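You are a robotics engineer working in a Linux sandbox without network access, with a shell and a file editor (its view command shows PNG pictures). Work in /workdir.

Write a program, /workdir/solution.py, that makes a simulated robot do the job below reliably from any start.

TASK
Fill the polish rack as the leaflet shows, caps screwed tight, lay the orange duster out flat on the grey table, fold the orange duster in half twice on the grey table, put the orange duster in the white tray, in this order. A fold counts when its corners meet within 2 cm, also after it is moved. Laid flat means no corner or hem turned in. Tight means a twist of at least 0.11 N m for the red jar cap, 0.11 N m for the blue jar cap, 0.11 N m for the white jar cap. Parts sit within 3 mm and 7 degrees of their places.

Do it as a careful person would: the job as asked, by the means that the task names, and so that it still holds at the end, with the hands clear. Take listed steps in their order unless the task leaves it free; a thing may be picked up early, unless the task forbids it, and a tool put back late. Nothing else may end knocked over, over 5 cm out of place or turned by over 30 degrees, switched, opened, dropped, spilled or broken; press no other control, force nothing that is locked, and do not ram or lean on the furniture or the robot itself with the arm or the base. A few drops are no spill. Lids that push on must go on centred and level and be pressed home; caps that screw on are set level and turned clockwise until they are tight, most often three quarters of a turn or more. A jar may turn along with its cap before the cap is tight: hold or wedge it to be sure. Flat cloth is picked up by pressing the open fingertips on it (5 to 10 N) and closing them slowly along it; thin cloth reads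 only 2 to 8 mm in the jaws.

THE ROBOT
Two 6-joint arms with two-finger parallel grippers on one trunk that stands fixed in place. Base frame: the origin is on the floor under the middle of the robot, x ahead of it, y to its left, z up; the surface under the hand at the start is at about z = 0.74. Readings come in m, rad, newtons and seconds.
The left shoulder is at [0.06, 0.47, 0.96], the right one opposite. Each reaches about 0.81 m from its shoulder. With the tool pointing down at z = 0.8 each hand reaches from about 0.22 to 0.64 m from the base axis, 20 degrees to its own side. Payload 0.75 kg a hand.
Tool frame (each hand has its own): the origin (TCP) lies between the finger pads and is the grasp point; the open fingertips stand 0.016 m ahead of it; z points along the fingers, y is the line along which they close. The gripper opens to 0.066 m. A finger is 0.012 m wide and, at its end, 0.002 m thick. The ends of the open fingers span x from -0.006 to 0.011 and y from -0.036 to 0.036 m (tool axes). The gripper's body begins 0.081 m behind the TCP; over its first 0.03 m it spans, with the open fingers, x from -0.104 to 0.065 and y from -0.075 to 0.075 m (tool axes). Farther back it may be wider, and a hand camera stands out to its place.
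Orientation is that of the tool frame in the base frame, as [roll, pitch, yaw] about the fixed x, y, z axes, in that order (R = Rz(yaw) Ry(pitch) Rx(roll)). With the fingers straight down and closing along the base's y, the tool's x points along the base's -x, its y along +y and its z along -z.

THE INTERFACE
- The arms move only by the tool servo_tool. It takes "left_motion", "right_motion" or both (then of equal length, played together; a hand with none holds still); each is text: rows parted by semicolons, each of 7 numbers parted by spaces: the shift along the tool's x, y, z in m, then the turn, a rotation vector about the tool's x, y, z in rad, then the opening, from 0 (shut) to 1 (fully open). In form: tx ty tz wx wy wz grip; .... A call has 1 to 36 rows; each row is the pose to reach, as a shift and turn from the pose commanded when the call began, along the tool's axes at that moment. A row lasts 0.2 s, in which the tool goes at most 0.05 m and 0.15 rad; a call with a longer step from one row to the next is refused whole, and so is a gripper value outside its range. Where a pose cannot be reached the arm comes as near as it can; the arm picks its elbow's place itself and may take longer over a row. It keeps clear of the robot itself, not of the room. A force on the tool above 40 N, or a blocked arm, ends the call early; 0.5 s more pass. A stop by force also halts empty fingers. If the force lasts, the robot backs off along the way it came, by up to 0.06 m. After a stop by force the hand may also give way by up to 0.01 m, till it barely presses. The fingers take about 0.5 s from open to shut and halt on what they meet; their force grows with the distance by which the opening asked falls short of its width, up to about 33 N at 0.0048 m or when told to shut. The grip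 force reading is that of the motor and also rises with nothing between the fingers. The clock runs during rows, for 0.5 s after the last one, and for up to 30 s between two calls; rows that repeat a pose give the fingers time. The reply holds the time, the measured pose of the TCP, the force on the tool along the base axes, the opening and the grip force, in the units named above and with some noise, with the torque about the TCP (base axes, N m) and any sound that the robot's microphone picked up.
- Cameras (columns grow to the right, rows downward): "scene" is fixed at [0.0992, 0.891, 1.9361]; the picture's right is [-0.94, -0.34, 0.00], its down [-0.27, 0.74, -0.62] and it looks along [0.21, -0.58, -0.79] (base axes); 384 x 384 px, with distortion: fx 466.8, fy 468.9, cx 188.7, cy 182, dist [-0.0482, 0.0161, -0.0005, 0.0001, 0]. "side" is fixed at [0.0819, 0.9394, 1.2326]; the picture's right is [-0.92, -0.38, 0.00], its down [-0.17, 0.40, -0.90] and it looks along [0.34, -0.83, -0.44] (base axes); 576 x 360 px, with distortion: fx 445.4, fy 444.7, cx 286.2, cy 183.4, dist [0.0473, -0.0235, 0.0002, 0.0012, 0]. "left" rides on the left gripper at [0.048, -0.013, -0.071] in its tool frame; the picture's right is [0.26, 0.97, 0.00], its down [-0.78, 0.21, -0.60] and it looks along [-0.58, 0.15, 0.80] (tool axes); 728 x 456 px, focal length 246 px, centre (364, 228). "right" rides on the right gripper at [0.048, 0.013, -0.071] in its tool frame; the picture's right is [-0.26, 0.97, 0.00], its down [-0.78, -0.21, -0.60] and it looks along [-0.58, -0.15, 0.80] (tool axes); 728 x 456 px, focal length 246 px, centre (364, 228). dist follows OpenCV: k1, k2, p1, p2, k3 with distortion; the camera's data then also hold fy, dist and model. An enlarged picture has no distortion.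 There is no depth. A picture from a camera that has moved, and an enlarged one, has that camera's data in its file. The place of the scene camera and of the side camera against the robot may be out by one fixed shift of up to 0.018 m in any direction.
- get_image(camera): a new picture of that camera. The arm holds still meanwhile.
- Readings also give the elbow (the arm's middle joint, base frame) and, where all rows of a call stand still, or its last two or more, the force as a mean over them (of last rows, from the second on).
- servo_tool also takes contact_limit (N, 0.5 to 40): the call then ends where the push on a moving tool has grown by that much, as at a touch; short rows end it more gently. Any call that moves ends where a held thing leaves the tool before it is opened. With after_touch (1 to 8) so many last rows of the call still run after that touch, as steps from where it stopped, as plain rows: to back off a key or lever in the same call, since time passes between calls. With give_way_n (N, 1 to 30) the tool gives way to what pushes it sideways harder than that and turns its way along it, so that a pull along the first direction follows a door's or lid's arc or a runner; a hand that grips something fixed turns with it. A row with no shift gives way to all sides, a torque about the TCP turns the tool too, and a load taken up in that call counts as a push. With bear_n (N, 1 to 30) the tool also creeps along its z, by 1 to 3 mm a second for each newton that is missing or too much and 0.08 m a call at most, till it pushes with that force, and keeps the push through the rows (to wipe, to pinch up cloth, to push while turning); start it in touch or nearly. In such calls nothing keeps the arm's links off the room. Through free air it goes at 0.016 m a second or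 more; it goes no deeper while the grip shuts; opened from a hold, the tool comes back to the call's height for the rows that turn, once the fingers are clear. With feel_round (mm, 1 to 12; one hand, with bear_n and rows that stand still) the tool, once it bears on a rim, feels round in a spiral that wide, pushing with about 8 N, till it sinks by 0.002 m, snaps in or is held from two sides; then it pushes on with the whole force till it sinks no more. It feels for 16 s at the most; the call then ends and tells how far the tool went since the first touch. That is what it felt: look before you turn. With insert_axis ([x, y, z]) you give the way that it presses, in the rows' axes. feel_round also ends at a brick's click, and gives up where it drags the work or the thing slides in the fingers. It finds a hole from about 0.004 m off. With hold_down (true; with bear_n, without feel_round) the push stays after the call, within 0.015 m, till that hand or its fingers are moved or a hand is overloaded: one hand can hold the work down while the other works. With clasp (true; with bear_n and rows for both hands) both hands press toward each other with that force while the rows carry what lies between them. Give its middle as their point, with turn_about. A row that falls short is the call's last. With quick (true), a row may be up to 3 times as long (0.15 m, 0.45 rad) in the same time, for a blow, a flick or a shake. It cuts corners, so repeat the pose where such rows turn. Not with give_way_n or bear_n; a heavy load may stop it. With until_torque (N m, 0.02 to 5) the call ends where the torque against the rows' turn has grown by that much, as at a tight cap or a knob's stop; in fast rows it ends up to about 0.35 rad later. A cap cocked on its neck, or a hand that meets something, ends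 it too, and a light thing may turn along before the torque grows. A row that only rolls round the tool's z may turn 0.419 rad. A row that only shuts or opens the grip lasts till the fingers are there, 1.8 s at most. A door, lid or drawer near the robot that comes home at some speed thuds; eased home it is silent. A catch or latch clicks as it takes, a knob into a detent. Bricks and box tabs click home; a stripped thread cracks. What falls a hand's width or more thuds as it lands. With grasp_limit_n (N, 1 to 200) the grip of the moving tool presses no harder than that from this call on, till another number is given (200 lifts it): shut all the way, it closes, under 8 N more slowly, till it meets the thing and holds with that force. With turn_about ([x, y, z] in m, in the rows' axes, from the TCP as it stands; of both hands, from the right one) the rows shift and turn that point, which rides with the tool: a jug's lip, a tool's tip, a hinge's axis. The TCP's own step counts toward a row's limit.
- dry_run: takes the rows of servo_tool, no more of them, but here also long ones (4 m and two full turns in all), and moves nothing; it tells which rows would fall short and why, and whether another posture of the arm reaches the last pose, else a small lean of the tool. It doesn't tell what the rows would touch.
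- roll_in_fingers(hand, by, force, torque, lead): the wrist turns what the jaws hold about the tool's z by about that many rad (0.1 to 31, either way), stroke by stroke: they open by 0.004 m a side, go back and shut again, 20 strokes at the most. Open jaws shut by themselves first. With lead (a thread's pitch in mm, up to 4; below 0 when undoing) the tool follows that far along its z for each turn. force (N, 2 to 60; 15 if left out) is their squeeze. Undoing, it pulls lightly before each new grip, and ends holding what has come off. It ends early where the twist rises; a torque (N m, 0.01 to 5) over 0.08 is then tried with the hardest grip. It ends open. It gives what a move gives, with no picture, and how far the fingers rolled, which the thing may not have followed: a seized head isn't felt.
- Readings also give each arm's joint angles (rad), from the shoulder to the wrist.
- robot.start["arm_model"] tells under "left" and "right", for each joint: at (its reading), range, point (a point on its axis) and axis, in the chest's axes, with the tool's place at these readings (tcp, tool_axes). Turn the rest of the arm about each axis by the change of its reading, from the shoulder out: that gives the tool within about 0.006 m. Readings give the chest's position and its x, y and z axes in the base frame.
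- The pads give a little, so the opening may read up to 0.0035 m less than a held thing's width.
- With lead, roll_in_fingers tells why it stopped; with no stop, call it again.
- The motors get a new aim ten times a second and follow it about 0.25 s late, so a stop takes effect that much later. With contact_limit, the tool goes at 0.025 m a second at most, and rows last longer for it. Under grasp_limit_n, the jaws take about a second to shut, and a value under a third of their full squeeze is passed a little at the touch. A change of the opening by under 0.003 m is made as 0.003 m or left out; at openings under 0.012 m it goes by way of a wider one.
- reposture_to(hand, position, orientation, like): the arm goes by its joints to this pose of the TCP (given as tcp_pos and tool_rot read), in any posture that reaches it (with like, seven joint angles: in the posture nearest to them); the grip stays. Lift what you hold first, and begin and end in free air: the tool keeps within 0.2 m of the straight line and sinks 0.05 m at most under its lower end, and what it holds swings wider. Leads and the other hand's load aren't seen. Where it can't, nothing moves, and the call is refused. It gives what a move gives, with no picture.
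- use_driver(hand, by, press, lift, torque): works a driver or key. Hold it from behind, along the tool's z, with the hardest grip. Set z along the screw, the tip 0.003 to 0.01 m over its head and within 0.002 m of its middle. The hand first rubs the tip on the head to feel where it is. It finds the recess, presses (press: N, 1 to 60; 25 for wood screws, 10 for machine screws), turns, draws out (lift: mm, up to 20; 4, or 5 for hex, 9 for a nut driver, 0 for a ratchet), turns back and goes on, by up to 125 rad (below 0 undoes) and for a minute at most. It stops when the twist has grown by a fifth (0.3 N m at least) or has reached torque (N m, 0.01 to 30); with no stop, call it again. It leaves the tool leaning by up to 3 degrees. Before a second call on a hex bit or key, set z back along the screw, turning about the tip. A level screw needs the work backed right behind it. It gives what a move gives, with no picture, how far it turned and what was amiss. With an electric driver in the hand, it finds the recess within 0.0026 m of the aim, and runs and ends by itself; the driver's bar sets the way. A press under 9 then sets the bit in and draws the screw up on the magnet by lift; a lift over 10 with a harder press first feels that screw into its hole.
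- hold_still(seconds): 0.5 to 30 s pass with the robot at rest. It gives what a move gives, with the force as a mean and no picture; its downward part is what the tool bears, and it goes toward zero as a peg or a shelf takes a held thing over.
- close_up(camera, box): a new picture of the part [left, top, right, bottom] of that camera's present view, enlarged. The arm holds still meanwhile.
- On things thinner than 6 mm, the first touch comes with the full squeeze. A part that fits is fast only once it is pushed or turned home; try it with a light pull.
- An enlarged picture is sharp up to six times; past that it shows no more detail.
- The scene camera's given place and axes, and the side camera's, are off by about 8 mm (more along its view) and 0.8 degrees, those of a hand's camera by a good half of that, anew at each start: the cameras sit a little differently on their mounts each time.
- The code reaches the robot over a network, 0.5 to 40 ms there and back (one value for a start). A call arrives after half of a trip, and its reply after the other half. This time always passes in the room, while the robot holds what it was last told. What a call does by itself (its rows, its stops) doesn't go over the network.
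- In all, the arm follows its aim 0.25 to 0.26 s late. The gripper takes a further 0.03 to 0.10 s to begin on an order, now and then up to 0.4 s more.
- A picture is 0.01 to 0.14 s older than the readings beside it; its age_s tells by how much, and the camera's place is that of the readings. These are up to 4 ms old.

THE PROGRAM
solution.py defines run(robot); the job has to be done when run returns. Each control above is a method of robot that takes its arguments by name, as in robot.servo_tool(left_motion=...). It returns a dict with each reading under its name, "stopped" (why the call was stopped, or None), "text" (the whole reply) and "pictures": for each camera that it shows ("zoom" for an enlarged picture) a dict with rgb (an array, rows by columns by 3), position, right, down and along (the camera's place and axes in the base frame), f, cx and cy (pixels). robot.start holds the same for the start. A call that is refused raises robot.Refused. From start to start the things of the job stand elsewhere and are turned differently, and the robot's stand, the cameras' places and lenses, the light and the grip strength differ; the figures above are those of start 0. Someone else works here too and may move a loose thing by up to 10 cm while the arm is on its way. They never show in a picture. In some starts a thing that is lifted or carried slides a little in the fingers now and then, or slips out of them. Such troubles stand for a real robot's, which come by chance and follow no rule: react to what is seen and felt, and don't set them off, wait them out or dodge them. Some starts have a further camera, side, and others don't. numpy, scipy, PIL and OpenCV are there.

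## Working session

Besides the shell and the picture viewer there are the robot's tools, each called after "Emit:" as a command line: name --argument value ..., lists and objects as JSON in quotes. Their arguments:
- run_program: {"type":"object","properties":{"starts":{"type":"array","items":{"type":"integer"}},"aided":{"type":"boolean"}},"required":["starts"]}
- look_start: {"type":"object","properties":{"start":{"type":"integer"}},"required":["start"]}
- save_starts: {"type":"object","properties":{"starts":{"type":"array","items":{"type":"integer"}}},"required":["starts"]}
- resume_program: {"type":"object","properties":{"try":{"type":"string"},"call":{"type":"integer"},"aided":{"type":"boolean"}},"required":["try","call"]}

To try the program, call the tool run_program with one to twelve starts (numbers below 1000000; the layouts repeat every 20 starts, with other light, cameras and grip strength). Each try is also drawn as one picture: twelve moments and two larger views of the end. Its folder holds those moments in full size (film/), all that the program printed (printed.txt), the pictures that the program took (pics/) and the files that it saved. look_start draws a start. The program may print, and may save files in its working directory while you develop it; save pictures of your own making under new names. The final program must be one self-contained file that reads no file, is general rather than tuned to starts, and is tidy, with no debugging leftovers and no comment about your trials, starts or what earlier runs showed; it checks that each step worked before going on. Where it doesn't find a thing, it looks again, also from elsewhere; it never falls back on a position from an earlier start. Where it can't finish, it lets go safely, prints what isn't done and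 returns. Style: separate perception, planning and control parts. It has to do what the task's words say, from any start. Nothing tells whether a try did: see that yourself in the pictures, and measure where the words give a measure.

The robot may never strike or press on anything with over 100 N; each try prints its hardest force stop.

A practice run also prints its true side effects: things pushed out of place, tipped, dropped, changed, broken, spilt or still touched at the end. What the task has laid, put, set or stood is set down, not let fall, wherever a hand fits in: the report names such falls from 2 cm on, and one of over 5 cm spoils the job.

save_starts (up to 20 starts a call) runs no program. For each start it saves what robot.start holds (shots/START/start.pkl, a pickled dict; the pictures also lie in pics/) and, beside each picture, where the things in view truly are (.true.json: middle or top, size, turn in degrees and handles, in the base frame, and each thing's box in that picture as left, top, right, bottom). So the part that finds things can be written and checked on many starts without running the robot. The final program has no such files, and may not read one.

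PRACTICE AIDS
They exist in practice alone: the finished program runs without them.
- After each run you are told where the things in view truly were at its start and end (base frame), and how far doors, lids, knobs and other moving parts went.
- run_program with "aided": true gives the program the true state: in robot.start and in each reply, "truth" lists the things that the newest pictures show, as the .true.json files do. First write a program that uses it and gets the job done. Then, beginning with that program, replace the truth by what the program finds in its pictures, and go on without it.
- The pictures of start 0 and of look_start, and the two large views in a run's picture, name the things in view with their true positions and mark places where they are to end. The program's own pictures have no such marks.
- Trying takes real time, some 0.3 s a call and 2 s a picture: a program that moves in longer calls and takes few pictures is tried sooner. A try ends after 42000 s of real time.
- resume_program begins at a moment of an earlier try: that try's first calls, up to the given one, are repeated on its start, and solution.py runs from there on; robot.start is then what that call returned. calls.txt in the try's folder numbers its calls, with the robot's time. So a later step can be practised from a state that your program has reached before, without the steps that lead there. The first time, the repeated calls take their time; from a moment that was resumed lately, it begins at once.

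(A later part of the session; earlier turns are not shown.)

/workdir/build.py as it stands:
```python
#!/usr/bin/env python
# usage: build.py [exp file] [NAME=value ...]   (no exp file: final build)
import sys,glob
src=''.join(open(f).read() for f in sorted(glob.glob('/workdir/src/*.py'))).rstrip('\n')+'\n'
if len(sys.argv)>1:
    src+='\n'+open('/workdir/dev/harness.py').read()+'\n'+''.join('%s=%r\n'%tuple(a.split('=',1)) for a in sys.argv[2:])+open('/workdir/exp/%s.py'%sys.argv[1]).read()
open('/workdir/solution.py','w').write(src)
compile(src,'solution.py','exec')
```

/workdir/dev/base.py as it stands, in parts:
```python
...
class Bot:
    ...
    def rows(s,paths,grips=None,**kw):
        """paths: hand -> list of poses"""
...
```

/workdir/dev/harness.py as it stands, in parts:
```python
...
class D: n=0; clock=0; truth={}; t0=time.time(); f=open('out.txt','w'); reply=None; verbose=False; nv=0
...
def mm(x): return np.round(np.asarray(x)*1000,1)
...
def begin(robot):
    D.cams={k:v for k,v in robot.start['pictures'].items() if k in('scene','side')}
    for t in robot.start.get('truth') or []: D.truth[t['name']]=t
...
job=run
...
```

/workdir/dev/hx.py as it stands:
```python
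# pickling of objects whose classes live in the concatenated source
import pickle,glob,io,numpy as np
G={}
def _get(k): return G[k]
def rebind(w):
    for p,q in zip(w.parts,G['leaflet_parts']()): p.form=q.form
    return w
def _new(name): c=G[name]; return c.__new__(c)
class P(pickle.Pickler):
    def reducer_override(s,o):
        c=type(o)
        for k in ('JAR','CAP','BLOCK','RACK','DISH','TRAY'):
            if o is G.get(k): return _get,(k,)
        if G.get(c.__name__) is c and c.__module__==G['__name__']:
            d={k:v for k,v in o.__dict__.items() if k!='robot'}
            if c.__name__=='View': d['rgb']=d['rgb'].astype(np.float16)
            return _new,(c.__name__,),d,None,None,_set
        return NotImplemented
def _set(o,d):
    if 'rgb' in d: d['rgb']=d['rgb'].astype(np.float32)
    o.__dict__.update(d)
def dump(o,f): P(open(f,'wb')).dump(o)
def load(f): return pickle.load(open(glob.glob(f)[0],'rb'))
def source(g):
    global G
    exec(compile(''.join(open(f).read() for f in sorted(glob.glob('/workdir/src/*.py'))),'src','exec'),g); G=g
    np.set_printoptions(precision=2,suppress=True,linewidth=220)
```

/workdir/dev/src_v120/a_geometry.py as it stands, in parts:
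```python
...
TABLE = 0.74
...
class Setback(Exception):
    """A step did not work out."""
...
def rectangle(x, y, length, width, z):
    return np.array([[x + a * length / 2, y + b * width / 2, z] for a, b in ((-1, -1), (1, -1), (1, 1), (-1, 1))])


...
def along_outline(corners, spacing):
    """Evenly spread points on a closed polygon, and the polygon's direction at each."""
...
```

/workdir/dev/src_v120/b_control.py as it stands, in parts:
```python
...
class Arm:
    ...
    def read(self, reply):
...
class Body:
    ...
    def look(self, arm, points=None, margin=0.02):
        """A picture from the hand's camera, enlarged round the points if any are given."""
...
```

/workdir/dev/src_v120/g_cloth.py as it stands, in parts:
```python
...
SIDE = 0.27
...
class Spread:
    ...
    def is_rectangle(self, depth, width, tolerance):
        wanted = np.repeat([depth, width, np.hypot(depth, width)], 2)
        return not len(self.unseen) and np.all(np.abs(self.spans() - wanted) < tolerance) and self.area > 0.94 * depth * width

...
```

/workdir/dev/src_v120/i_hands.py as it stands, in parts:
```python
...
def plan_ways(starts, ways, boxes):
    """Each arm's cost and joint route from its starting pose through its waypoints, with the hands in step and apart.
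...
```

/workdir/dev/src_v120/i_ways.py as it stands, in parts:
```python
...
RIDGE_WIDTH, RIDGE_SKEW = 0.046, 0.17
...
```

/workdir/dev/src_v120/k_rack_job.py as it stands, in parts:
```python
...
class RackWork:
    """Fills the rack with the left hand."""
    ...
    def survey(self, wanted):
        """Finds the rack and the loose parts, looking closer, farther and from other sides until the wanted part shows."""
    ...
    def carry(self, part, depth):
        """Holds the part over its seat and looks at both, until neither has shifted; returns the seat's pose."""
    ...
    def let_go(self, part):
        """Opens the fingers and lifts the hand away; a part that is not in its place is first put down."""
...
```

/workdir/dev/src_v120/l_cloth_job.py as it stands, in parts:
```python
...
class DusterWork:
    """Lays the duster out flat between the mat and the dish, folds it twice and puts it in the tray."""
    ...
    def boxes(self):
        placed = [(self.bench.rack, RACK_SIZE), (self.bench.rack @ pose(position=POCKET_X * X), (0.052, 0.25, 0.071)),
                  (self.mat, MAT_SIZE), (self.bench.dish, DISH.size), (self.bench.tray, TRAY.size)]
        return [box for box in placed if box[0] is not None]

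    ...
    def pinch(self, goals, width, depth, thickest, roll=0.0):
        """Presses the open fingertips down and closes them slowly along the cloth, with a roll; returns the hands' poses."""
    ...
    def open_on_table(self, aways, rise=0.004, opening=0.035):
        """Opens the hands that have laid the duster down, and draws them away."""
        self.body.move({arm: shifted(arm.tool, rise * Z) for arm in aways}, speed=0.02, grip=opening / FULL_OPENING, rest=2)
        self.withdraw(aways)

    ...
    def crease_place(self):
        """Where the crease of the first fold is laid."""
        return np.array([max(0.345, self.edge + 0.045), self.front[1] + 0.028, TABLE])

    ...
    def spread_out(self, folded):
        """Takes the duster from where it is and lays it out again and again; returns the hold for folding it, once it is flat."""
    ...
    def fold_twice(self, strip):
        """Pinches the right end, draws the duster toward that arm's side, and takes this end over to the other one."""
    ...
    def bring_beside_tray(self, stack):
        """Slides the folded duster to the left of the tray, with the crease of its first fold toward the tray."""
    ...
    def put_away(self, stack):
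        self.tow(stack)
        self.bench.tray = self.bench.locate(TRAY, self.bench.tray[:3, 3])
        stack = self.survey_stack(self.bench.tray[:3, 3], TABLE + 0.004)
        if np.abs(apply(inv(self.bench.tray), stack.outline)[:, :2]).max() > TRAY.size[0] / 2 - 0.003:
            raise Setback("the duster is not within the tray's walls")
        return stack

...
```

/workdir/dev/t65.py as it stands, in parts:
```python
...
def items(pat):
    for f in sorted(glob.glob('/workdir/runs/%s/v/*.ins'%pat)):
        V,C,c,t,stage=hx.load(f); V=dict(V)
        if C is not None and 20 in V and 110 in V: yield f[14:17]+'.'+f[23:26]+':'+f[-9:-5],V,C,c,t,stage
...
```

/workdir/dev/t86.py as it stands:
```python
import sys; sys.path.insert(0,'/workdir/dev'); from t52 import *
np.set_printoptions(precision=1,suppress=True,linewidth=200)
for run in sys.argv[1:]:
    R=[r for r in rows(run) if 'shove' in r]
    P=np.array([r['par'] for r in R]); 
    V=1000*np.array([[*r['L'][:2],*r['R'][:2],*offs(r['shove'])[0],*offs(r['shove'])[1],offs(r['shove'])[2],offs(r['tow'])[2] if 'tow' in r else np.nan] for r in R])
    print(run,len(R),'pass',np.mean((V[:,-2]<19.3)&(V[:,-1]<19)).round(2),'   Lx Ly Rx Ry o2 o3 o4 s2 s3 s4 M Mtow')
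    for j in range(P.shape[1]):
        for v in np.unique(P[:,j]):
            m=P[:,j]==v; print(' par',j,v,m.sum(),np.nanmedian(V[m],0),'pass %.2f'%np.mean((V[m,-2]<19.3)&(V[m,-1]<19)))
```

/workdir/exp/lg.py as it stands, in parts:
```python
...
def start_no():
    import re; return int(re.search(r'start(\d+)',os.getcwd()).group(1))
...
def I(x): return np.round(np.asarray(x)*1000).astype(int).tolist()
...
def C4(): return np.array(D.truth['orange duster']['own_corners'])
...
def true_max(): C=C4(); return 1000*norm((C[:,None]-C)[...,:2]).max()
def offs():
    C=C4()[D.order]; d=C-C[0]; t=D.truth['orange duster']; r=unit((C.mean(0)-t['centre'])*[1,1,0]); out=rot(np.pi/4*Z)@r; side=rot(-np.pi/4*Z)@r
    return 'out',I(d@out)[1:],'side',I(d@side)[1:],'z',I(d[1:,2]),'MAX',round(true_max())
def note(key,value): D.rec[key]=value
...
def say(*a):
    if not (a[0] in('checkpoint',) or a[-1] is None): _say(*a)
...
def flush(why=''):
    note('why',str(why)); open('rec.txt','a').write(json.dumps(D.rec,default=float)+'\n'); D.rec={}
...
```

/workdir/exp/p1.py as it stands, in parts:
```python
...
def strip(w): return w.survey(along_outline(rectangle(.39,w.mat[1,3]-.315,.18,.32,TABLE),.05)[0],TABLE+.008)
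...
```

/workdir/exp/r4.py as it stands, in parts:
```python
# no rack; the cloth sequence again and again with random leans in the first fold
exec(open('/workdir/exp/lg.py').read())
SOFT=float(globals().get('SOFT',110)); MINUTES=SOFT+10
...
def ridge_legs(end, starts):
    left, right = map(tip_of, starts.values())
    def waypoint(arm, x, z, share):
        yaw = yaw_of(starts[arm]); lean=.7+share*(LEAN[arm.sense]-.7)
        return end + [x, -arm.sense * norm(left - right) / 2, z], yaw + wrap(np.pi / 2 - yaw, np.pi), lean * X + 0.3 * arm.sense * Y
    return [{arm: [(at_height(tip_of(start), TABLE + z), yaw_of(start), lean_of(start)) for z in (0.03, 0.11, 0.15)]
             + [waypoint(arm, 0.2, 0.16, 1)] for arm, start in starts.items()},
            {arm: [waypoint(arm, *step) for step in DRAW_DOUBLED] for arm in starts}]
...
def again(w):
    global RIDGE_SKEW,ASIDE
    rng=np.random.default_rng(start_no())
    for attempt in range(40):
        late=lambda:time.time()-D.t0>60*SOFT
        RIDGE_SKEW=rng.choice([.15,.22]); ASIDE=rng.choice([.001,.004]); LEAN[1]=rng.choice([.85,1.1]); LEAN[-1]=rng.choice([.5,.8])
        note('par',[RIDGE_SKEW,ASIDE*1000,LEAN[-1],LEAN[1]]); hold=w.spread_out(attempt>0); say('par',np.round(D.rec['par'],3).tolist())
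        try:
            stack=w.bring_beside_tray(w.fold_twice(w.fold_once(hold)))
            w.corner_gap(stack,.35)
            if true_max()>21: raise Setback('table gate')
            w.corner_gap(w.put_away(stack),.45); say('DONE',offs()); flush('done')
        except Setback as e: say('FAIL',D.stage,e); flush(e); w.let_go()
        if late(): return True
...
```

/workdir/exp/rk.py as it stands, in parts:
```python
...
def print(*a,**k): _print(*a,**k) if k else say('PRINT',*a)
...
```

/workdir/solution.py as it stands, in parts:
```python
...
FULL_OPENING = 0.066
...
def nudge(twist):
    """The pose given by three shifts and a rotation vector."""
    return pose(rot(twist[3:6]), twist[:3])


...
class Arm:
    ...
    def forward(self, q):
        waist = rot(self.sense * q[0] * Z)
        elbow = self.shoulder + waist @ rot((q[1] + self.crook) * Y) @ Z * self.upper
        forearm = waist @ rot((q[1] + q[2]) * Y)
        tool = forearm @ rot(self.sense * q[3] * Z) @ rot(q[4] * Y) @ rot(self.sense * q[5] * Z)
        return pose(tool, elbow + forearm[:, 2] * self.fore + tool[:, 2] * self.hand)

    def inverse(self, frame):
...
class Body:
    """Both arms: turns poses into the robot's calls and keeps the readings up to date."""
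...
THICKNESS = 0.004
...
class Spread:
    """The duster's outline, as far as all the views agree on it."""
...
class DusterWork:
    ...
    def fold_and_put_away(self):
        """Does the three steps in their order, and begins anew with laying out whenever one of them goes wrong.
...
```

```bash
cd /workdir
cat > exp/r5.py <<'EOF'
# no rack; first folds with random pinches, and several lays within each hold
exec(open('/workdir/exp/lg.py').read())
SOFT=float(globals().get('SOFT',110)); MINUTES=SOFT+5
RackWork.fill=lambda w:None
DusterWork.put_back=lambda w:None
_boxes=DusterWork.boxes
rng=np.random.default_rng(start_no()+5); ROLL=0
_rh=DusterWork.ridge_hold
def ridge_hold(w,sp):
    global RIDGE_SKEW,RIDGE_WIDTH,ROLL
    for _ in range(2):
        RIDGE_WIDTH=rng.choice([.038,.046,.054,.062]); d=rng.choice([.008,.012,.016]); RIDGE_SKEW=d/RIDGE_WIDTH; ROLL=rng.choice([-.2,0,.2])
        h=_rh(w,sp)
        if h: note('par',[RIDGE_WIDTH*1000,d*1000,ROLL]); return h
DusterWork.ridge_hold=ridge_hold
def LR(w,key):
    w.body.look(w.right); C=C4()[D.order]; D.rec.setdefault('lays',[]).append((key,C.tolist(),[float(mm(a.opening)) for a in w.arms])); say(key,'L',I(C[1]-C[0]),'R',I(C[2]-C[3]))
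def vary(lay,kind,s):
    out={}
    for a in lay:
        e=lay[a][-1][0]; way=[]
        for p,y,l in lay[a]:
            x=p[0]-e[0]
            if kind=='twist': y=y+.3*s
            if kind=='slant': p=p+(.3*s*x-.02*s)*Y
            if kind=='incline': p=p+(.02*s*a.sense+.01)*min(1,x/.11)*Z
            if kind=='tilt': l=l+.25*s*Y
            if kind=='span': p=p-a.sense*(.003 if s>0 else -.008)*Y
            way.append((p,y,l))
        if kind=='drag': way=[(p-.015*s*Y,y,l) for p,y,l in way[:-2]]+[(p+.02*s*Y,y,l) for p,y,l in way[-3:]]
        out[a]=[(way[0][0]+.016*Z,*way[0][1:])]+way
    return out
def again(w):
    for attempt in range(60):
        hold=w.spread_out(attempt>0); D.stage='f1'; say('par',np.round(D.rec['par'],3).tolist())
        try:
            crease=w.crease_place(); st=w.pinch(hold,RIDGE_WIDTH,.005,.012,-RIDGE_SKEW+ROLL); lift,lay=ridge_legs(crease,st); w.carry([lift],.1); LR(w,'hang')
            for kind in rng.choice(['twist','slant','incline','tilt','span','drag'],2,replace=False):
                s=rng.choice([-1,1]); way=vary(lay,kind,s)
                if any(r is None for _,r in plan_ways({a:a.tool for a in way},way,w.boxes()).values()): say('no way',kind,s); continue
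                w.carry([{a:way[a][:1] for a in way},{a:way[a][1:] for a in way}],.1); LR(w,'%s%+d'%(kind,s))
                w.carry([{a:[(lay[a][-1][0]+[x,0,z],lay[a][0][1],l*X+.3*a.sense*Y) for x,z,l in((.02,.06,.4),(.09,.125,.2),(.2,.16,.21))] for a in lay}],.1)
            w.carry([lay],.1); LR(w,'base')
            w.open_on_table({arm:-X for arm in hold}); strip=w.survey(along_outline(rectangle(crease[0]+SIDE/4,crease[1],.18,.3,TABLE),.05)[0],TABLE+.008)
            C=C4()[D.order]; L,R=C[1]-C[0],C[2]-C[3]
            if not(strip.is_rectangle(.131,SIDE,.016) and .007<(L[1]+R[1])/2<.015 and 0<L[0]<.016 and R[0]<.016): raise Setback('skip f2')
            stack=w.bring_beside_tray(w.fold_twice(strip))
            if true_max()>21: raise Setback('table gate')
            w.put_away(stack); say('DONE',offs()); flush('done')
        except Setback as e: say('FAIL',D.stage,e); flush(e); w.let_go()
        if time.time()-D.t0>60*SOFT: return True
DusterWork.fold_and_put_away=again
def main(robot):
    begin(robot)
    try: job(robot)
    except Cap: say('cap')
EOF
./build.py r5 SOFT=4 && sync
```

```text
(no output)
```

Emit:
run_program --starts '[628]' --aided true

```text
start 628: the program ran to its end; ended at 338 s after 151 calls; force stops 0; side effects: wash tub was pushed out of place; picture: runs/123_start628/film.png
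truly, at the start (base frame, m): coarse compound jar middle [0.435, 0.398, 0.773], turned -90.0 degrees; fine compound jar middle [0.435, 0.336, 0.773], turned -90.0 degrees; finish compound jar middle [0.447, 0.494, 0.773], turned -64.0 degrees; rough sanding block middle [0.4, 0.243, 0.774], turned -90.0 degrees; smooth sanding block middle [0.4, 0.289, 0.774], turned -90.0 degrees; red jar cap middle [0.365, 0.336, 0.753], turned 90.0 degrees; blue jar cap middle [0.319, 0.5, 0.751], turned 70.0 degrees; white jar cap middle [0.379, 0.425, 0.753], turned 113.0 degrees; orange duster middle [0.38, -0.173, 0.764], its own corners [[0.394, -0.155, 0.747], [0.452, -0.235, 0.75], [0.43, -0.139, 0.789], [0.29, -0.061, 0.782]], 32% lying open; grey table top [0.598, 0.045, 0.74], turned -90.0 degrees; linen tray top [0.65, -0.311, 0.744], turned -96.0 degrees; blue dish middle [0.408, -0.18, 0.755], turned -91.0 degrees; hard rubber board middle [0.46, 0.355, 0.743], turned -90.0 degrees; beech polish rack middle [0.53, 0.355, 0.759], turned -90.0 degrees; white tray middle [0.65, -0.311, 0.752], turned -96.0 degrees
truly, at the end (base frame, m): coarse compound jar middle [0.435, 0.398, 0.773], turned -90.0 degrees; fine compound jar middle [0.435, 0.336, 0.773], turned -90.0 degrees; finish compound jar middle [0.447, 0.494, 0.773], turned -64.0 degrees; rough sanding block middle [0.4, 0.243, 0.774], turned -90.0 degrees; smooth sanding block middle [0.4, 0.289, 0.774], turned -90.0 degrees; red jar cap middle [0.365, 0.336, 0.753], turned 90.0 degrees; blue jar cap middle [0.319, 0.5, 0.751], turned 70.0 degrees; white jar cap middle [0.379, 0.425, 0.753], turned 113.0 degrees; orange duster middle [0.457, 0.01, 0.743], its own corners [[0.594, 0.148, 0.743], [0.591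, -0.127, 0.743], [0.316, -0.125, 0.743], [0.318, 0.145, 0.743]], 100% lying open; grey table top [0.598, 0.045, 0.74], turned -90.0 degrees; linen tray top [0.65, -0.311, 0.744], turned -96.0 degrees; hard rubber board middle [0.46, 0.355, 0.743], turned -90.0 degrees; beech polish rack middle [0.53, 0.355, 0.759], turned -90.0 degrees; blue dish middle [0.38, -0.306, 0.755], turned -90.0 degrees
```

```bash
cd /workdir && grep -v "survey ('spread\|pinch" runs/123_start628/out.txt | cut -c1-140 | tail -40
```

```text
[89 165s/167] slide ('dish', [-27, -130], 'miss', [1, 4])
[89 165s/167] make_room ([257, 215], 'front', [330, 15], 'dish', '[ 419.2 -175.4] y-1', 'tray', '[ 661.7 -304.3] y-6')
[151 338s/543] cap
```

```bash
cd /workdir && cat runs/123_start628/out.txt | cut -c1-140 | tail -40; cat src/i_grips.py src/i_hands.py; uptime
```

```text
[89 165s/167] slide ('dish', [-27, -130], 'miss', [1, 4])
[89 165s/167] make_room ([257, 215], 'front', [330, 15], 'dish', '[ 419.2 -175.4] y-1', 'tray', '[ 661.7 -304.3] y-6')
[103 197s/244] survey ('spread', 'a0.37')
[108 213s/284] pinch [5.5, 7.6]
[118 240s/341] survey ('spread', 'a0.49')
[125 264s/402] pinch [6.8, 4.0]
[141 305s/470] survey ('spread', 'a0.96', [236, 268, 267, 260, 347, 381])
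[146 322s/503] pinch [2.7, 2.9]
[151 338s/543] cap
PAD = np.array([0.002, 0.0, FINGERTIP])
PALM = np.array(list(itertools.product(np.linspace(-0.104, 0.065, 9), np.linspace(-0.075, 0.075, 7), [-0.081])))


def hand_points(opening):
    """Points all over the fingers and the underside of the gripper's body."""
    depths = np.r_[FINGERTIP, np.arange(0.012, -0.06, -0.006)]
    halves, thicknesses = (np.interp(-depths, -FINGER[:, 0], FINGER[:, k]) for k in (1, 2))
    fingers = [[PAD[0] + x * half, side * (opening / 2 + y * thick), z] for z, half, thick in zip(depths, halves, thicknesses)
               for x in (-1, 0, 1) for y in (0, 0.5, 1) for side in (-1, 1)]
    return np.vstack([fingers, PALM])


def clearance(points, boxes):
    """The least distance from the points to any of the (frame, size) boxes, which stand on their frames."""
    gaps = [norm(np.maximum(np.abs(apply(inv(frame), points) - size[2] / 2 * Z) - np.divide(size, 2), 0)).min(axis=-1, initial=1.0)
            for frame, size in boxes]
    return np.min(gaps, axis=0, initial=1.0)


@dataclass
class Grip:
    """A way to hold a part: the tool's pose in the part's frame, the width held and the jaws' opening beforehand."""
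    tool: np.ndarray
    width: float
    opening: float


def grips_on(form):
    """The ways to take a part by its sides, each with a cost."""
    quarters = max(4, form.turns)
    for k, lean, play in itertools.product(range(quarters), (0, -0.2, 0.2, -0.4, 0.4), (0.012, 0.007)):
        turn = downward(2 * np.pi * k / quarters, lean)
        width = form.size[1 - k % 2]
        pinched = (form.shoulder - form.bite / 2) * Z
        pad = FINGERTIP * Z if form is CAP else PAD
        tool = pose(turn, pinched - turn @ (pad - (form.bite / 2 - 0.004 * abs(lean)) * Z))
        yield abs(lean) + 30 * (0.012 - play) + 2 * (width > 0.04), Grip(tool, width, width + play)


def squared_in_jaws(held, grip):
    """A part's pose in the tool's frame once the flat jaws have centred it and turned it square."""
    middle = apply(grip.tool, PAD - 0.008 * Z)
    turn = turning(held[:3, :3] @ grip.tool[:3, 1], Y) @ held[:3, :3]
    return pose(turn, apply(held, middle) * [1, 0, 1] - turn @ middle)


def nearest_reachable(arm, frame):
    """The pose itself, or else the same with the fingers leaned outward as little as will do."""
    for lean in np.arange(0, 1.0, 0.04):
        turn = rot(lean * heading(arm.bearing_to(frame[:3, 3]) - np.pi / 2)) @ frame[:3, :3]
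        leaned = pose(turn, apply(frame, PAD) - turn @ PAD)
        if arm.reaches(leaned, 0.01):
            return leaned
    raise Setback(f"the {arm.side} hand cannot reach {np.round(frame[:3, 3], 2)}")


def posture_cost(arm, frame):
    """Grows toward the end of the arm's reach and of the wrist's roll; endless where the pose is out of reach."""
    if not (arm.reaches(frame, 0.03) and arm.reaches(shifted(frame, 0.05 * Z), -0.02)):
        return np.inf
    joints = arm.solve(frame)
    return 0.08 * joints[5] ** 2 + 2 * max(0, arm.low[2] + 0.35 - joints[2])


def crowding(tool, opening, boxes):
    """Grows as the hand comes near any of the boxes; endless where it would touch."""
    gap = clearance(apply(tool, hand_points(opening)), boxes)
    return np.inf if gap < 0.0015 else 80 * max(0, 0.007 - gap)


def choose_turn(arm, form, seat, grip, roll, boxes):
    """The cost and pose of the best among the turns in which a held part fits its seat.

    Jaws that close across the rack are preferred, since a jar that catches on a rim then cannot swivel in them.
    """
    options = []
    for k in range(form.turns):
        turned = seat @ pose(rot(2 * np.pi * k / form.turns * Z))
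        tool = turned @ grip.tool
        along = abs(tool[:3, 1] @ seat[:3, 1]) if form is JAR else 0.0
        options.append((posture_cost(arm, tool) + 0.1 * abs(arm.solve(tool)[5] - roll) + 0.7 * along, turned))
    options.sort(key=lambda option: option[0])
    return min(((cost + 0.5 * crowding(turned @ grip.tool, grip.width + 0.006, boxes), turned) for cost, turned in options[:4]),
               key=lambda option: option[0])


def choose_grip(arm, part, seat, boxes):
    """The best grip for taking a part and setting it into its seat."""
    best = (np.inf, None)
    for cost, grip in sorted(grips_on(part.form), key=lambda option: option[0]):
        taking = part.frame @ grip.tool
        cost += posture_cost(arm, taking) + 6 * abs(taking[2, 1]) * (part.form is CAP)
        if cost < best[0]:
            cost += crowding(taking, grip.opening, boxes)
        if cost < best[0]:
            cost += choose_turn(arm, part.form, seat, grip, arm.solve(taking)[5], boxes)[0]
            best = min(best, (cost, grip), key=lambda option: option[0])
    if best[1] is None:
        raise Setback(f"there is no way to take the {part.name}")
    return best[1]


def lowest_crossing(arm, goal, load, boxes):
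    """The lowest level way over to a goal on which the hand and its load (points in the tool's frame) keep clear."""
    here, ways = arm.tool, []
    points = np.vstack([load, hand_points(arm.opening)])
    across = np.cross(Z, goal[:3, 3] - here[:3, 3])
    for swerve in (0, -0.25, 0.25, -0.5, 0.5):
        middle = shifted(arm.true_tool(arm.route([goal], 2)[0], arm.errors), swerve * across)
        tools = [arm.true_tool(joints, arm.errors) for joints in arm.route([middle, goal], 16)]
        swept = np.vstack([apply(pose(tool[:3, :3], tool[:3, 3] * [1, 1, 0]), points) for tool in [here, *tools]])
        for z in np.arange(max(here[2, 3], goal[2, 3]), TABLE + 0.2, 0.005):
            if clearance(swept[swept[:, 2] + z < TABLE + 0.09] + z * Z, boxes) > 0.011:
                break
        way = [pose(frame[:3, :3], at_height(frame[:3, 3], z)) for frame in (here, middle, goal)]
        if all(arm.reaches(frame, -0.02) for frame in way):
            ways.append((z + 0.02 * abs(swerve), way))
    if not ways:
        raise Setback("there is no clear way to the rack")
    return min(ways, key=lambda option: option[0])[1]


# The hand as boxes in the tool's frame: the rail, the camera, the bracket, the wrist and the fingers' roots.
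HAND = np.array([[[-40, -78, -125], [40, 78, -81]], [[30, -30, -110], [66, 30, -65]], [[-112, -35, -180], [-30, 35, -95]],
                 [[-45, -45, -260], [45, 45, -125]], [[-16, -55, -81], [16, 55, -30]]]) / 1000
HAND_SKIN = np.array([low + (high - low) * [a, b, c] for low, high in HAND for a in np.linspace(0, 1, 4)
                      for b in np.linspace(0, 1, 4) for c in (0, 0.5, 1) if {0, 1} & {a, b}])
LEANS = 0.08 * np.array([[a, b, 0] for a in range(-14, 15) for b in range(-14, 15) if np.hypot(a, b) <= 14])
UPRIGHT = np.zeros(3)
STAND = (pose(), (0.35, 1.3, 0.855))


def tip_of(frame):
    return apply(frame, FINGERTIP * Z)


def yaw_of(frame):
    return bearing(-turning(frame[:3, 2], -Z) @ frame[:3, 0])


def lean_of(frame):
    """A level vector that points the way the fingers lean and is as long as the lean's angle."""
    return unit(frame[:3, 2] * [1, 1, 0]) * angle_between(frame[:3, 2], -Z)


def at_tip(tip, yaw, lean):
    """The pose with the fingertips at a point, or a stack of such poses for a stack of leans."""
    turn = Rotation.from_rotvec(np.cross(lean, Z)).as_matrix() @ downward(yaw)
    return pose(turn, tip - FINGERTIP * turn[..., 2])


def within_reach(arm, point):
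    """The point, or else the nearest one that the arm can hold its fingertips at."""
    outward = (point - arm.shoulder) * [1, 1, 0]
    return point - unit(outward) * max(0, norm(outward) - np.interp(point[2], [TABLE, TABLE + 0.2, TABLE + 0.4], [0.67, 0.75, 0.71]))


def easy_yaw(arm, yaw, point):
    """The yaw nearest to the given one that leaves the wrist plenty of roll at a point."""
    return arm.bearing_to(point) + np.clip(wrap(yaw - arm.bearing_to(point)), -1.7, 1.7)


def usable(arm, frames, boxes):
    """Which poses are in reach, with the wrist well bent and the hand clear of the robot's stand, the table and the boxes."""
    good = arm.reaches(frames, 0.08, 2.6) & (arm.solve(frames)[:, 4] > 0.3)
    skin = HAND_SKIN @ frames[good, :3, :3].swapaxes(1, 2) + frames[good, None, :3, 3]
    good[good] = (skin[..., 2].min(axis=1) > TABLE + 0.004) & (clearance(skin, [STAND, *boxes]) > 0.005)
    return good


def low_vantage(arm, target, azimuth, boxes, lowest=0.4):
    """A pose from which the camera looks at a point from one side, from as low as it can; None if there is none."""
    eye, in_sight = arm.true_mount(arm.errors)[:3, 3], sight_test(arm)
    leans = LEANS[norm(LEANS) < 0.5]
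    turns = np.vstack([at_tip(Z, azimuth + np.pi + swing, leans)[:, :3, :3] for swing in (0, -0.2, 0.2)])
    turns = turns[np.argsort(turns[:, 2, 2], kind="stable")]
    for elevation, distance in itertools.product(np.arange(lowest, 0.8, 0.1), (0.21, 0.17, 0.26)):
        place = target + distance * (np.cos(elevation) * heading(azimuth) + np.sin(elevation) * Z)
        frames = pose(turns, place - turns @ eye)
        for frame in frames[usable(arm, frames, boxes) & arm.reaches(frames) & arm.reaches(shifted(frames, 0.06 * Z))]:
            fingers = apply(frame, hand_points(FULL_OPENING))
            if (fingers[:, 2].min() > TABLE + 0.02 and clearance(fingers, boxes) > 0.012
                    and in_sight(frame, target + rounded_box(0.04, 0.04, 0.025, 0.002)).all()):
                return frame
    return None


def fences(arm, tips):
    """As boxes, the space that is nearer to the other hand's fingertips than to this one's."""
    spans = [(tip, at_height(tip - tips[arm], 0)) for other, tip in tips.items() if other is not arm]
    return [(pose(rot(bearing(span) * Z), at_height(tip, 0)), (norm(span) + 0.012, 2, 2)) for tip, span in spans]


def plan_way(arm, start, waypoints, obstacles):
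    """The cost and joint route of the smoothest way through close waypoints, leaning as nearly as wished."""
    costs, routes, former = np.zeros(1), arm.solve(start)[None, None], np.zeros((1, 3))
    for (tip, yaw, lean), boxes in zip(waypoints, obstacles):
        extras = LEANS[norm(lean + LEANS) < 1.2]
        frames = at_tip(within_reach(arm, tip), yaw, lean + extras)
        good = usable(arm, frames, boxes)
        if not good.any():
            return np.inf, None
        joints, extras = arm.solve(frames[good]), extras[good]
        steps = np.abs(joints[:, None, 3:] - routes[:, -1, 3:])
        totals = costs + 4 * norm(extras[:, None] - former) ** 2 + 0.5 * steps[..., 0] ** 2 + 20 * np.maximum(steps.max(axis=2) - 0.6, 0) ** 2
        costs = totals.min(axis=1) + (5 if tip[2] < TABLE + 0.05 else 1) * norm(extras) ** 2 + 4 * np.maximum(0.55 - joints[:, 4], 0) ** 2
        routes, former = np.hstack([routes[totals.argmin(axis=1)], joints[:, None]]), extras
    return costs.min(), routes[costs.argmin(), 1:]


def plan_ways(starts, ways, boxes):
    """Each arm's cost and joint route from its starting pose through its waypoints, with the hands in step and apart.

    A waypoint is a place for the fingertips, a yaw and the lean that is wished there.
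    """
    table = np.array([[np.hstack(waypoint) for waypoint in [(tip_of(start), yaw_of(start), lean_of(start)), *ways[arm]]]
                      for arm, start in starts.items()])
    table[..., 3] = np.unwrap(table[..., 3])
    steps = np.diff(table, axis=1)
    counts = np.maximum(norm(steps[..., :3]) / 0.045, norm(steps[..., 3:]) / 0.3).max(axis=0).astype(int) + 1
    progress = np.concatenate([k + np.arange(1, count + 1) / count for k, count in enumerate(counts)])
    table = interp1d(np.arange(len(counts) + 1), table, axis=1)(progress)
    tips = [dict(zip(starts, places)) for places in table[..., :3].swapaxes(0, 1)]
    return {arm: plan_way(arm, starts[arm], [(row[:3], row[3], row[4:]) for row in rows], [boxes + fences(arm, now) for now in tips])
            for arm, rows in zip(starts, table)}


def pinch_stances(arm, inner, inward, slack, width, boxes, tilts=(0.0,), motion=pose()):
    """The cost and pose of the best pinch with the hand either way round.

    One fingertip is at `inner` and the other outward of it, give or take `slack`. A tilt makes the fingers point inward.
    The hand must be able to come from above, and to make the given motion afterwards.
    """
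    leans, slopes = np.array(list(itertools.product(np.arange(-0.6, 0.95, 0.1), tilts))).T
    found = {}
    for stray, half in itertools.product(np.unique(np.linspace(-slack, slack, 9)), (-np.pi / 2, np.pi / 2)):
        closing = heading(bearing(inward) + stray)
        tip, yaw = inner - width / 2 * closing, bearing(closing) + half
        frames = at_tip(tip, yaw, np.outer(leans, heading(yaw)) + np.outer(slopes, closing))
        good = usable(arm, frames, boxes) & arm.reaches(motion @ frames) & arm.reaches(shifted(frames, 0.06 * Z))
        if good.any() and clearance([inner, inner - width * closing], boxes) > 0.014:
            costs = 0.6 * stray ** 2 + 0.5 * leans ** 2 + 2 * np.abs(slopes - tilts[0]) + 0.03 * arm.solve(frames)[:, 5] ** 2
            found.setdefault(half, []).extend(zip(costs[good], frames[good]))
    if not found:
        raise Setback(f"the {arm.side} hand cannot pinch at {np.round(inner, 2)}")
    return [min(options, key=lambda option: option[0]) for options in found.values()]


def choose_hold(options, legs_from, boxes):
    """Picks one of each arm's (cost, pose) options, counting in the legs of waypoints that the hands have to go from there."""
    best = {}
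    for k in range(max(map(len, options.values()))):
        choice = {arm: own[k % len(own)] for arm, own in options.items()}
        starts = {arm: frame for arm, (_, frame) in choice.items()}
        ways = {arm: [waypoint for leg in legs_from(starts) for waypoint in leg[arm]] for arm in starts}
        for arm, (cost, _) in plan_ways(starts, ways, boxes).items():
            if choice[arm][0] + 0.2 * cost < best.get(arm, (10.0,))[0]:
                best[arm] = choice[arm][0] + 0.2 * cost, starts[arm]
    if len(best) < len(options):
        raise Setback("no hold would let the hands go their way")
    return {arm: best[arm][1] for arm in options}


 14:28:59 up  7:26,  0 users,  load average: 0.02, 0.09, 0.20
```

```bash
cd /workdir && cat dev/t85.py; sed -n 1,25p dev/dry.py | cut -c1-220; ls runs/122_start628/ck_flat*
```

```text
import sys,glob,pickle; sys.path.insert(0,'/workdir/dev')
import hx; hx.source(globals())
PR=eval(sys.argv[1]); DRAW_DOUBLED=[(x,z,l) for (x,z,_),l in zip(DRAW_DOUBLED,PR)]
for d in sorted(glob.glob('/workdir/runs/116_*')):
    w=hx.load(sorted(glob.glob(d+'/ck_flat*'))[0])[0]; hold=w.sp; tips={a:tip_of(f) for a,f in hold.items()}; c=hold[w.left][:3,1]*[1,1,0]; c=unit(c*np.sign(c[0]))
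    opts={a:pinch_stances(a,t+RIDGE_WIDTH/2*c,c,0,RIDGE_WIDTH,w.boxes()+fences(a,tips)) for a,t in tips.items()}; s='%s y%.2f'%(d[-3:],w.front[1])
    for k in range(2):
        st={a:o[k%len(o)][1] for a,o in opts.items()}; ways={a:[p for leg in ridge_legs(w.crease_place(),st) for p in leg[a]] for a in st}
        for a,(cost,route) in plan_ways(st,ways,w.boxes()).items():
            s+=' |%s y%.0f c%.2f+%.2f'%(a.side[0],np.degrees(yaw_of(st[a])),opts[a][k%len(opts[a])][0],.2*cost)
            if route is not None: s+=' l%s q%.1f'%(','.join('%.0f'%(10*lean_of(a.true_tool(q,a.errors))[0]) for q in route[-9::2]),abs(route[:,5]).max())
    print(s)
"""offline kinematic dry run of the dev build: python dev/dry.py START"""
import sys,os,types
st=sys.argv[1] if len(sys.argv)>1 else '431'
d='/tmp/dry_start'+st; os.makedirs(d,exist_ok=True); os.chdir(d)
G={'__name__':'sol'}; exec(compile(open('/workdir/solution.py').read(),'solution.py','exec'),G); globals().update({k:v for k,v in G.items() if k[:2]!='__'})
def play(s,routes,grip=None,**k):
    for a,r in routes.items():
        a.joints=r[-1]; a.reported=a.forward(r[-1])
        if grip is not None: a.grip=grip; a.opening=max(.005,grip*FULL_OPENING)
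def servo(s,rows,**k):
    for a,t in rows.items(): a.grip=t[-1][6]; a.opening=max(.005,a.grip*FULL_OPENING); a.reported=a.reported@nudge(np.array(t[-1])); a.joints=a.inverse(a.reported)
    return {'stopped':None}
Body.play=play; Body.servo=servo
class Stop(BaseException): pass
def look(*a,**k): raise Stop('look')
Body.look=look
G['snap']=G['chart_png']=lambda *a,**k:None
def fake(w,points=None,z=TABLE):
    c=np.mean(points,0); e=np.ptp(points,axis=0); sp=Spread.__new__(Spread); d=(.14,.14) if abs(e[0]-e[1])<.02 else (.137,.27)
    sp.outline=G['evenly_spaced'](np.vstack([along_outline(rectangle(*c[:2],*d,z),.002)[0]])); sp.centre=at_height(c,z); sp.area=d[0]*d[1]; sp.unseen=np.zeros((0,3)); D.views=[]; return sp
DusterWork.survey=fake
def flc(w,e): w.body.move({w.left:vantage(w.left,e+rectangle(-0.06,-0.02,0.2,0.14,0),Y)}); sys.stdout.write('gap %.3f\n'%hand_gap(w.left.tool,w.right.tool)); return e,Y
DusterWork.far_left_corner=flc
_slide=DusterWork.slide
def slide(w,p,f,g): D.goal=g; r=_slide(w,p,f,g); D.goal=None; return r
runs/122_start628/ck_flat1098.pkl
runs/122_start628/ck_flat151.pkl
runs/122_start628/ck_flat326.pkl
runs/122_start628/ck_flat689.pkl
runs/122_start628/ck_flat853.pkl
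```

```bash
cd /workdir && cat > dev/dry2.py <<'EOF'
"""offline dry run of a dev build's fold_and_put_away from a flat checkpoint"""
import sys,os,glob
d='/tmp/dry_start628'; os.makedirs(d,exist_ok=True); os.chdir(d)
G={'__name__':'sol'}; exec(compile(open('/workdir/solution.py').read(),'solution.py','exec'),G); globals().update({k:v for k,v in G.items() if k[:2]!='__' and k!='print'})
def play(s,routes,grip=None,**k):
    for a,r in routes.items():
        a.joints=r[-1]; a.reported=a.forward(r[-1])
        if grip is not None: a.grip=grip; a.opening=max(.005,grip*FULL_OPENING)
def servo(s,rows,**k):
    for a,t in rows.items(): a.grip=t[-1][6]; a.opening=max(.005,a.grip*FULL_OPENING); a.reported=a.reported@nudge(np.array(t[-1])); a.joints=a.inverse(a.reported)
    return {'stopped':None}
Body.play=play; Body.servo=servo; Body.look=lambda *a,**k:None
w,D.n,D.truth,D.cams=hx.load('/workdir/runs/122_start628/ck_flat151.pkl'); D.order=w.order
sp=Spread(hx.load('/workdir/runs/122_start628/v/0151s.spr')[0],TABLE+THICKNESS)
class Stop(BaseException): pass
n=[0]
def spread_out(w,f):
    n[0]+=1
    if n[0]>int(sys.argv[1]): raise Stop()
    return w.ridge_hold(sp)
DusterWork.spread_out=spread_out; DusterWork.survey=lambda *a,**k:sp
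try: w.fold_and_put_away()
except Stop: pass
print(open('out.txt').read())
EOF
time python dev/dry2.py 8 | cut -c1-50 | awk '{printf "%s %s %s; ", $3,$4,$5}'
```

```text
par [54.0, 8.0,; pinch [5.0, 5.0]; hang L [275,; incline+1 L [275,; tilt-1 L [275,; base L [275,; FAIL f1 skip; par [46.0, 8.0,; pinch [5.0, 5.0]; hang L [275,; twist-1 L [275,; tilt+1 L [275,; base L [275,; FAIL f1 skip; par [54.0, 12.0,; pinch [5.0, 5.0]; hang L [275,; drag+1 L [275,; tilt-1 L [275,; base L [275,; FAIL f1 skip; par [38.0, 16.0,; pinch [5.0, 5.0]; hang L [275,; tilt-1 L [275,; slant-1 L [275,; base L [275,; FAIL f1 skip; par [62.0, 12.0,; pinch [5.0, 5.0]; hang L [275,; span+1 L [275,; slant+1 L [275,; base L [275,; FAIL f1 skip; par [38.0, 12.0,; pinch [5.0, 5.0]; hang L [275,; tilt+1 L [275,; incline+1 L [275,; base L [275,; FAIL f1 skip; par [54.0, 12.0,; pinch [5.0, 5.0]; hang L [275,; twist+1 L [275,; drag-1 L [275,; base L [275,; FAIL f1 skip; par [38.0, 16.0,; pinch [5.0, 5.0]; hang L [275,; drag+1 L [275,; twist-1 L [275,; base L [275,; FAIL f1 skip;   ; 
real	0m31.260s
user	0m31.202s
sys	0m0.122s
```

```bash
cd /workdir && ./build.py r5 SOFT=100 && sync
```

```text
(no output)
```

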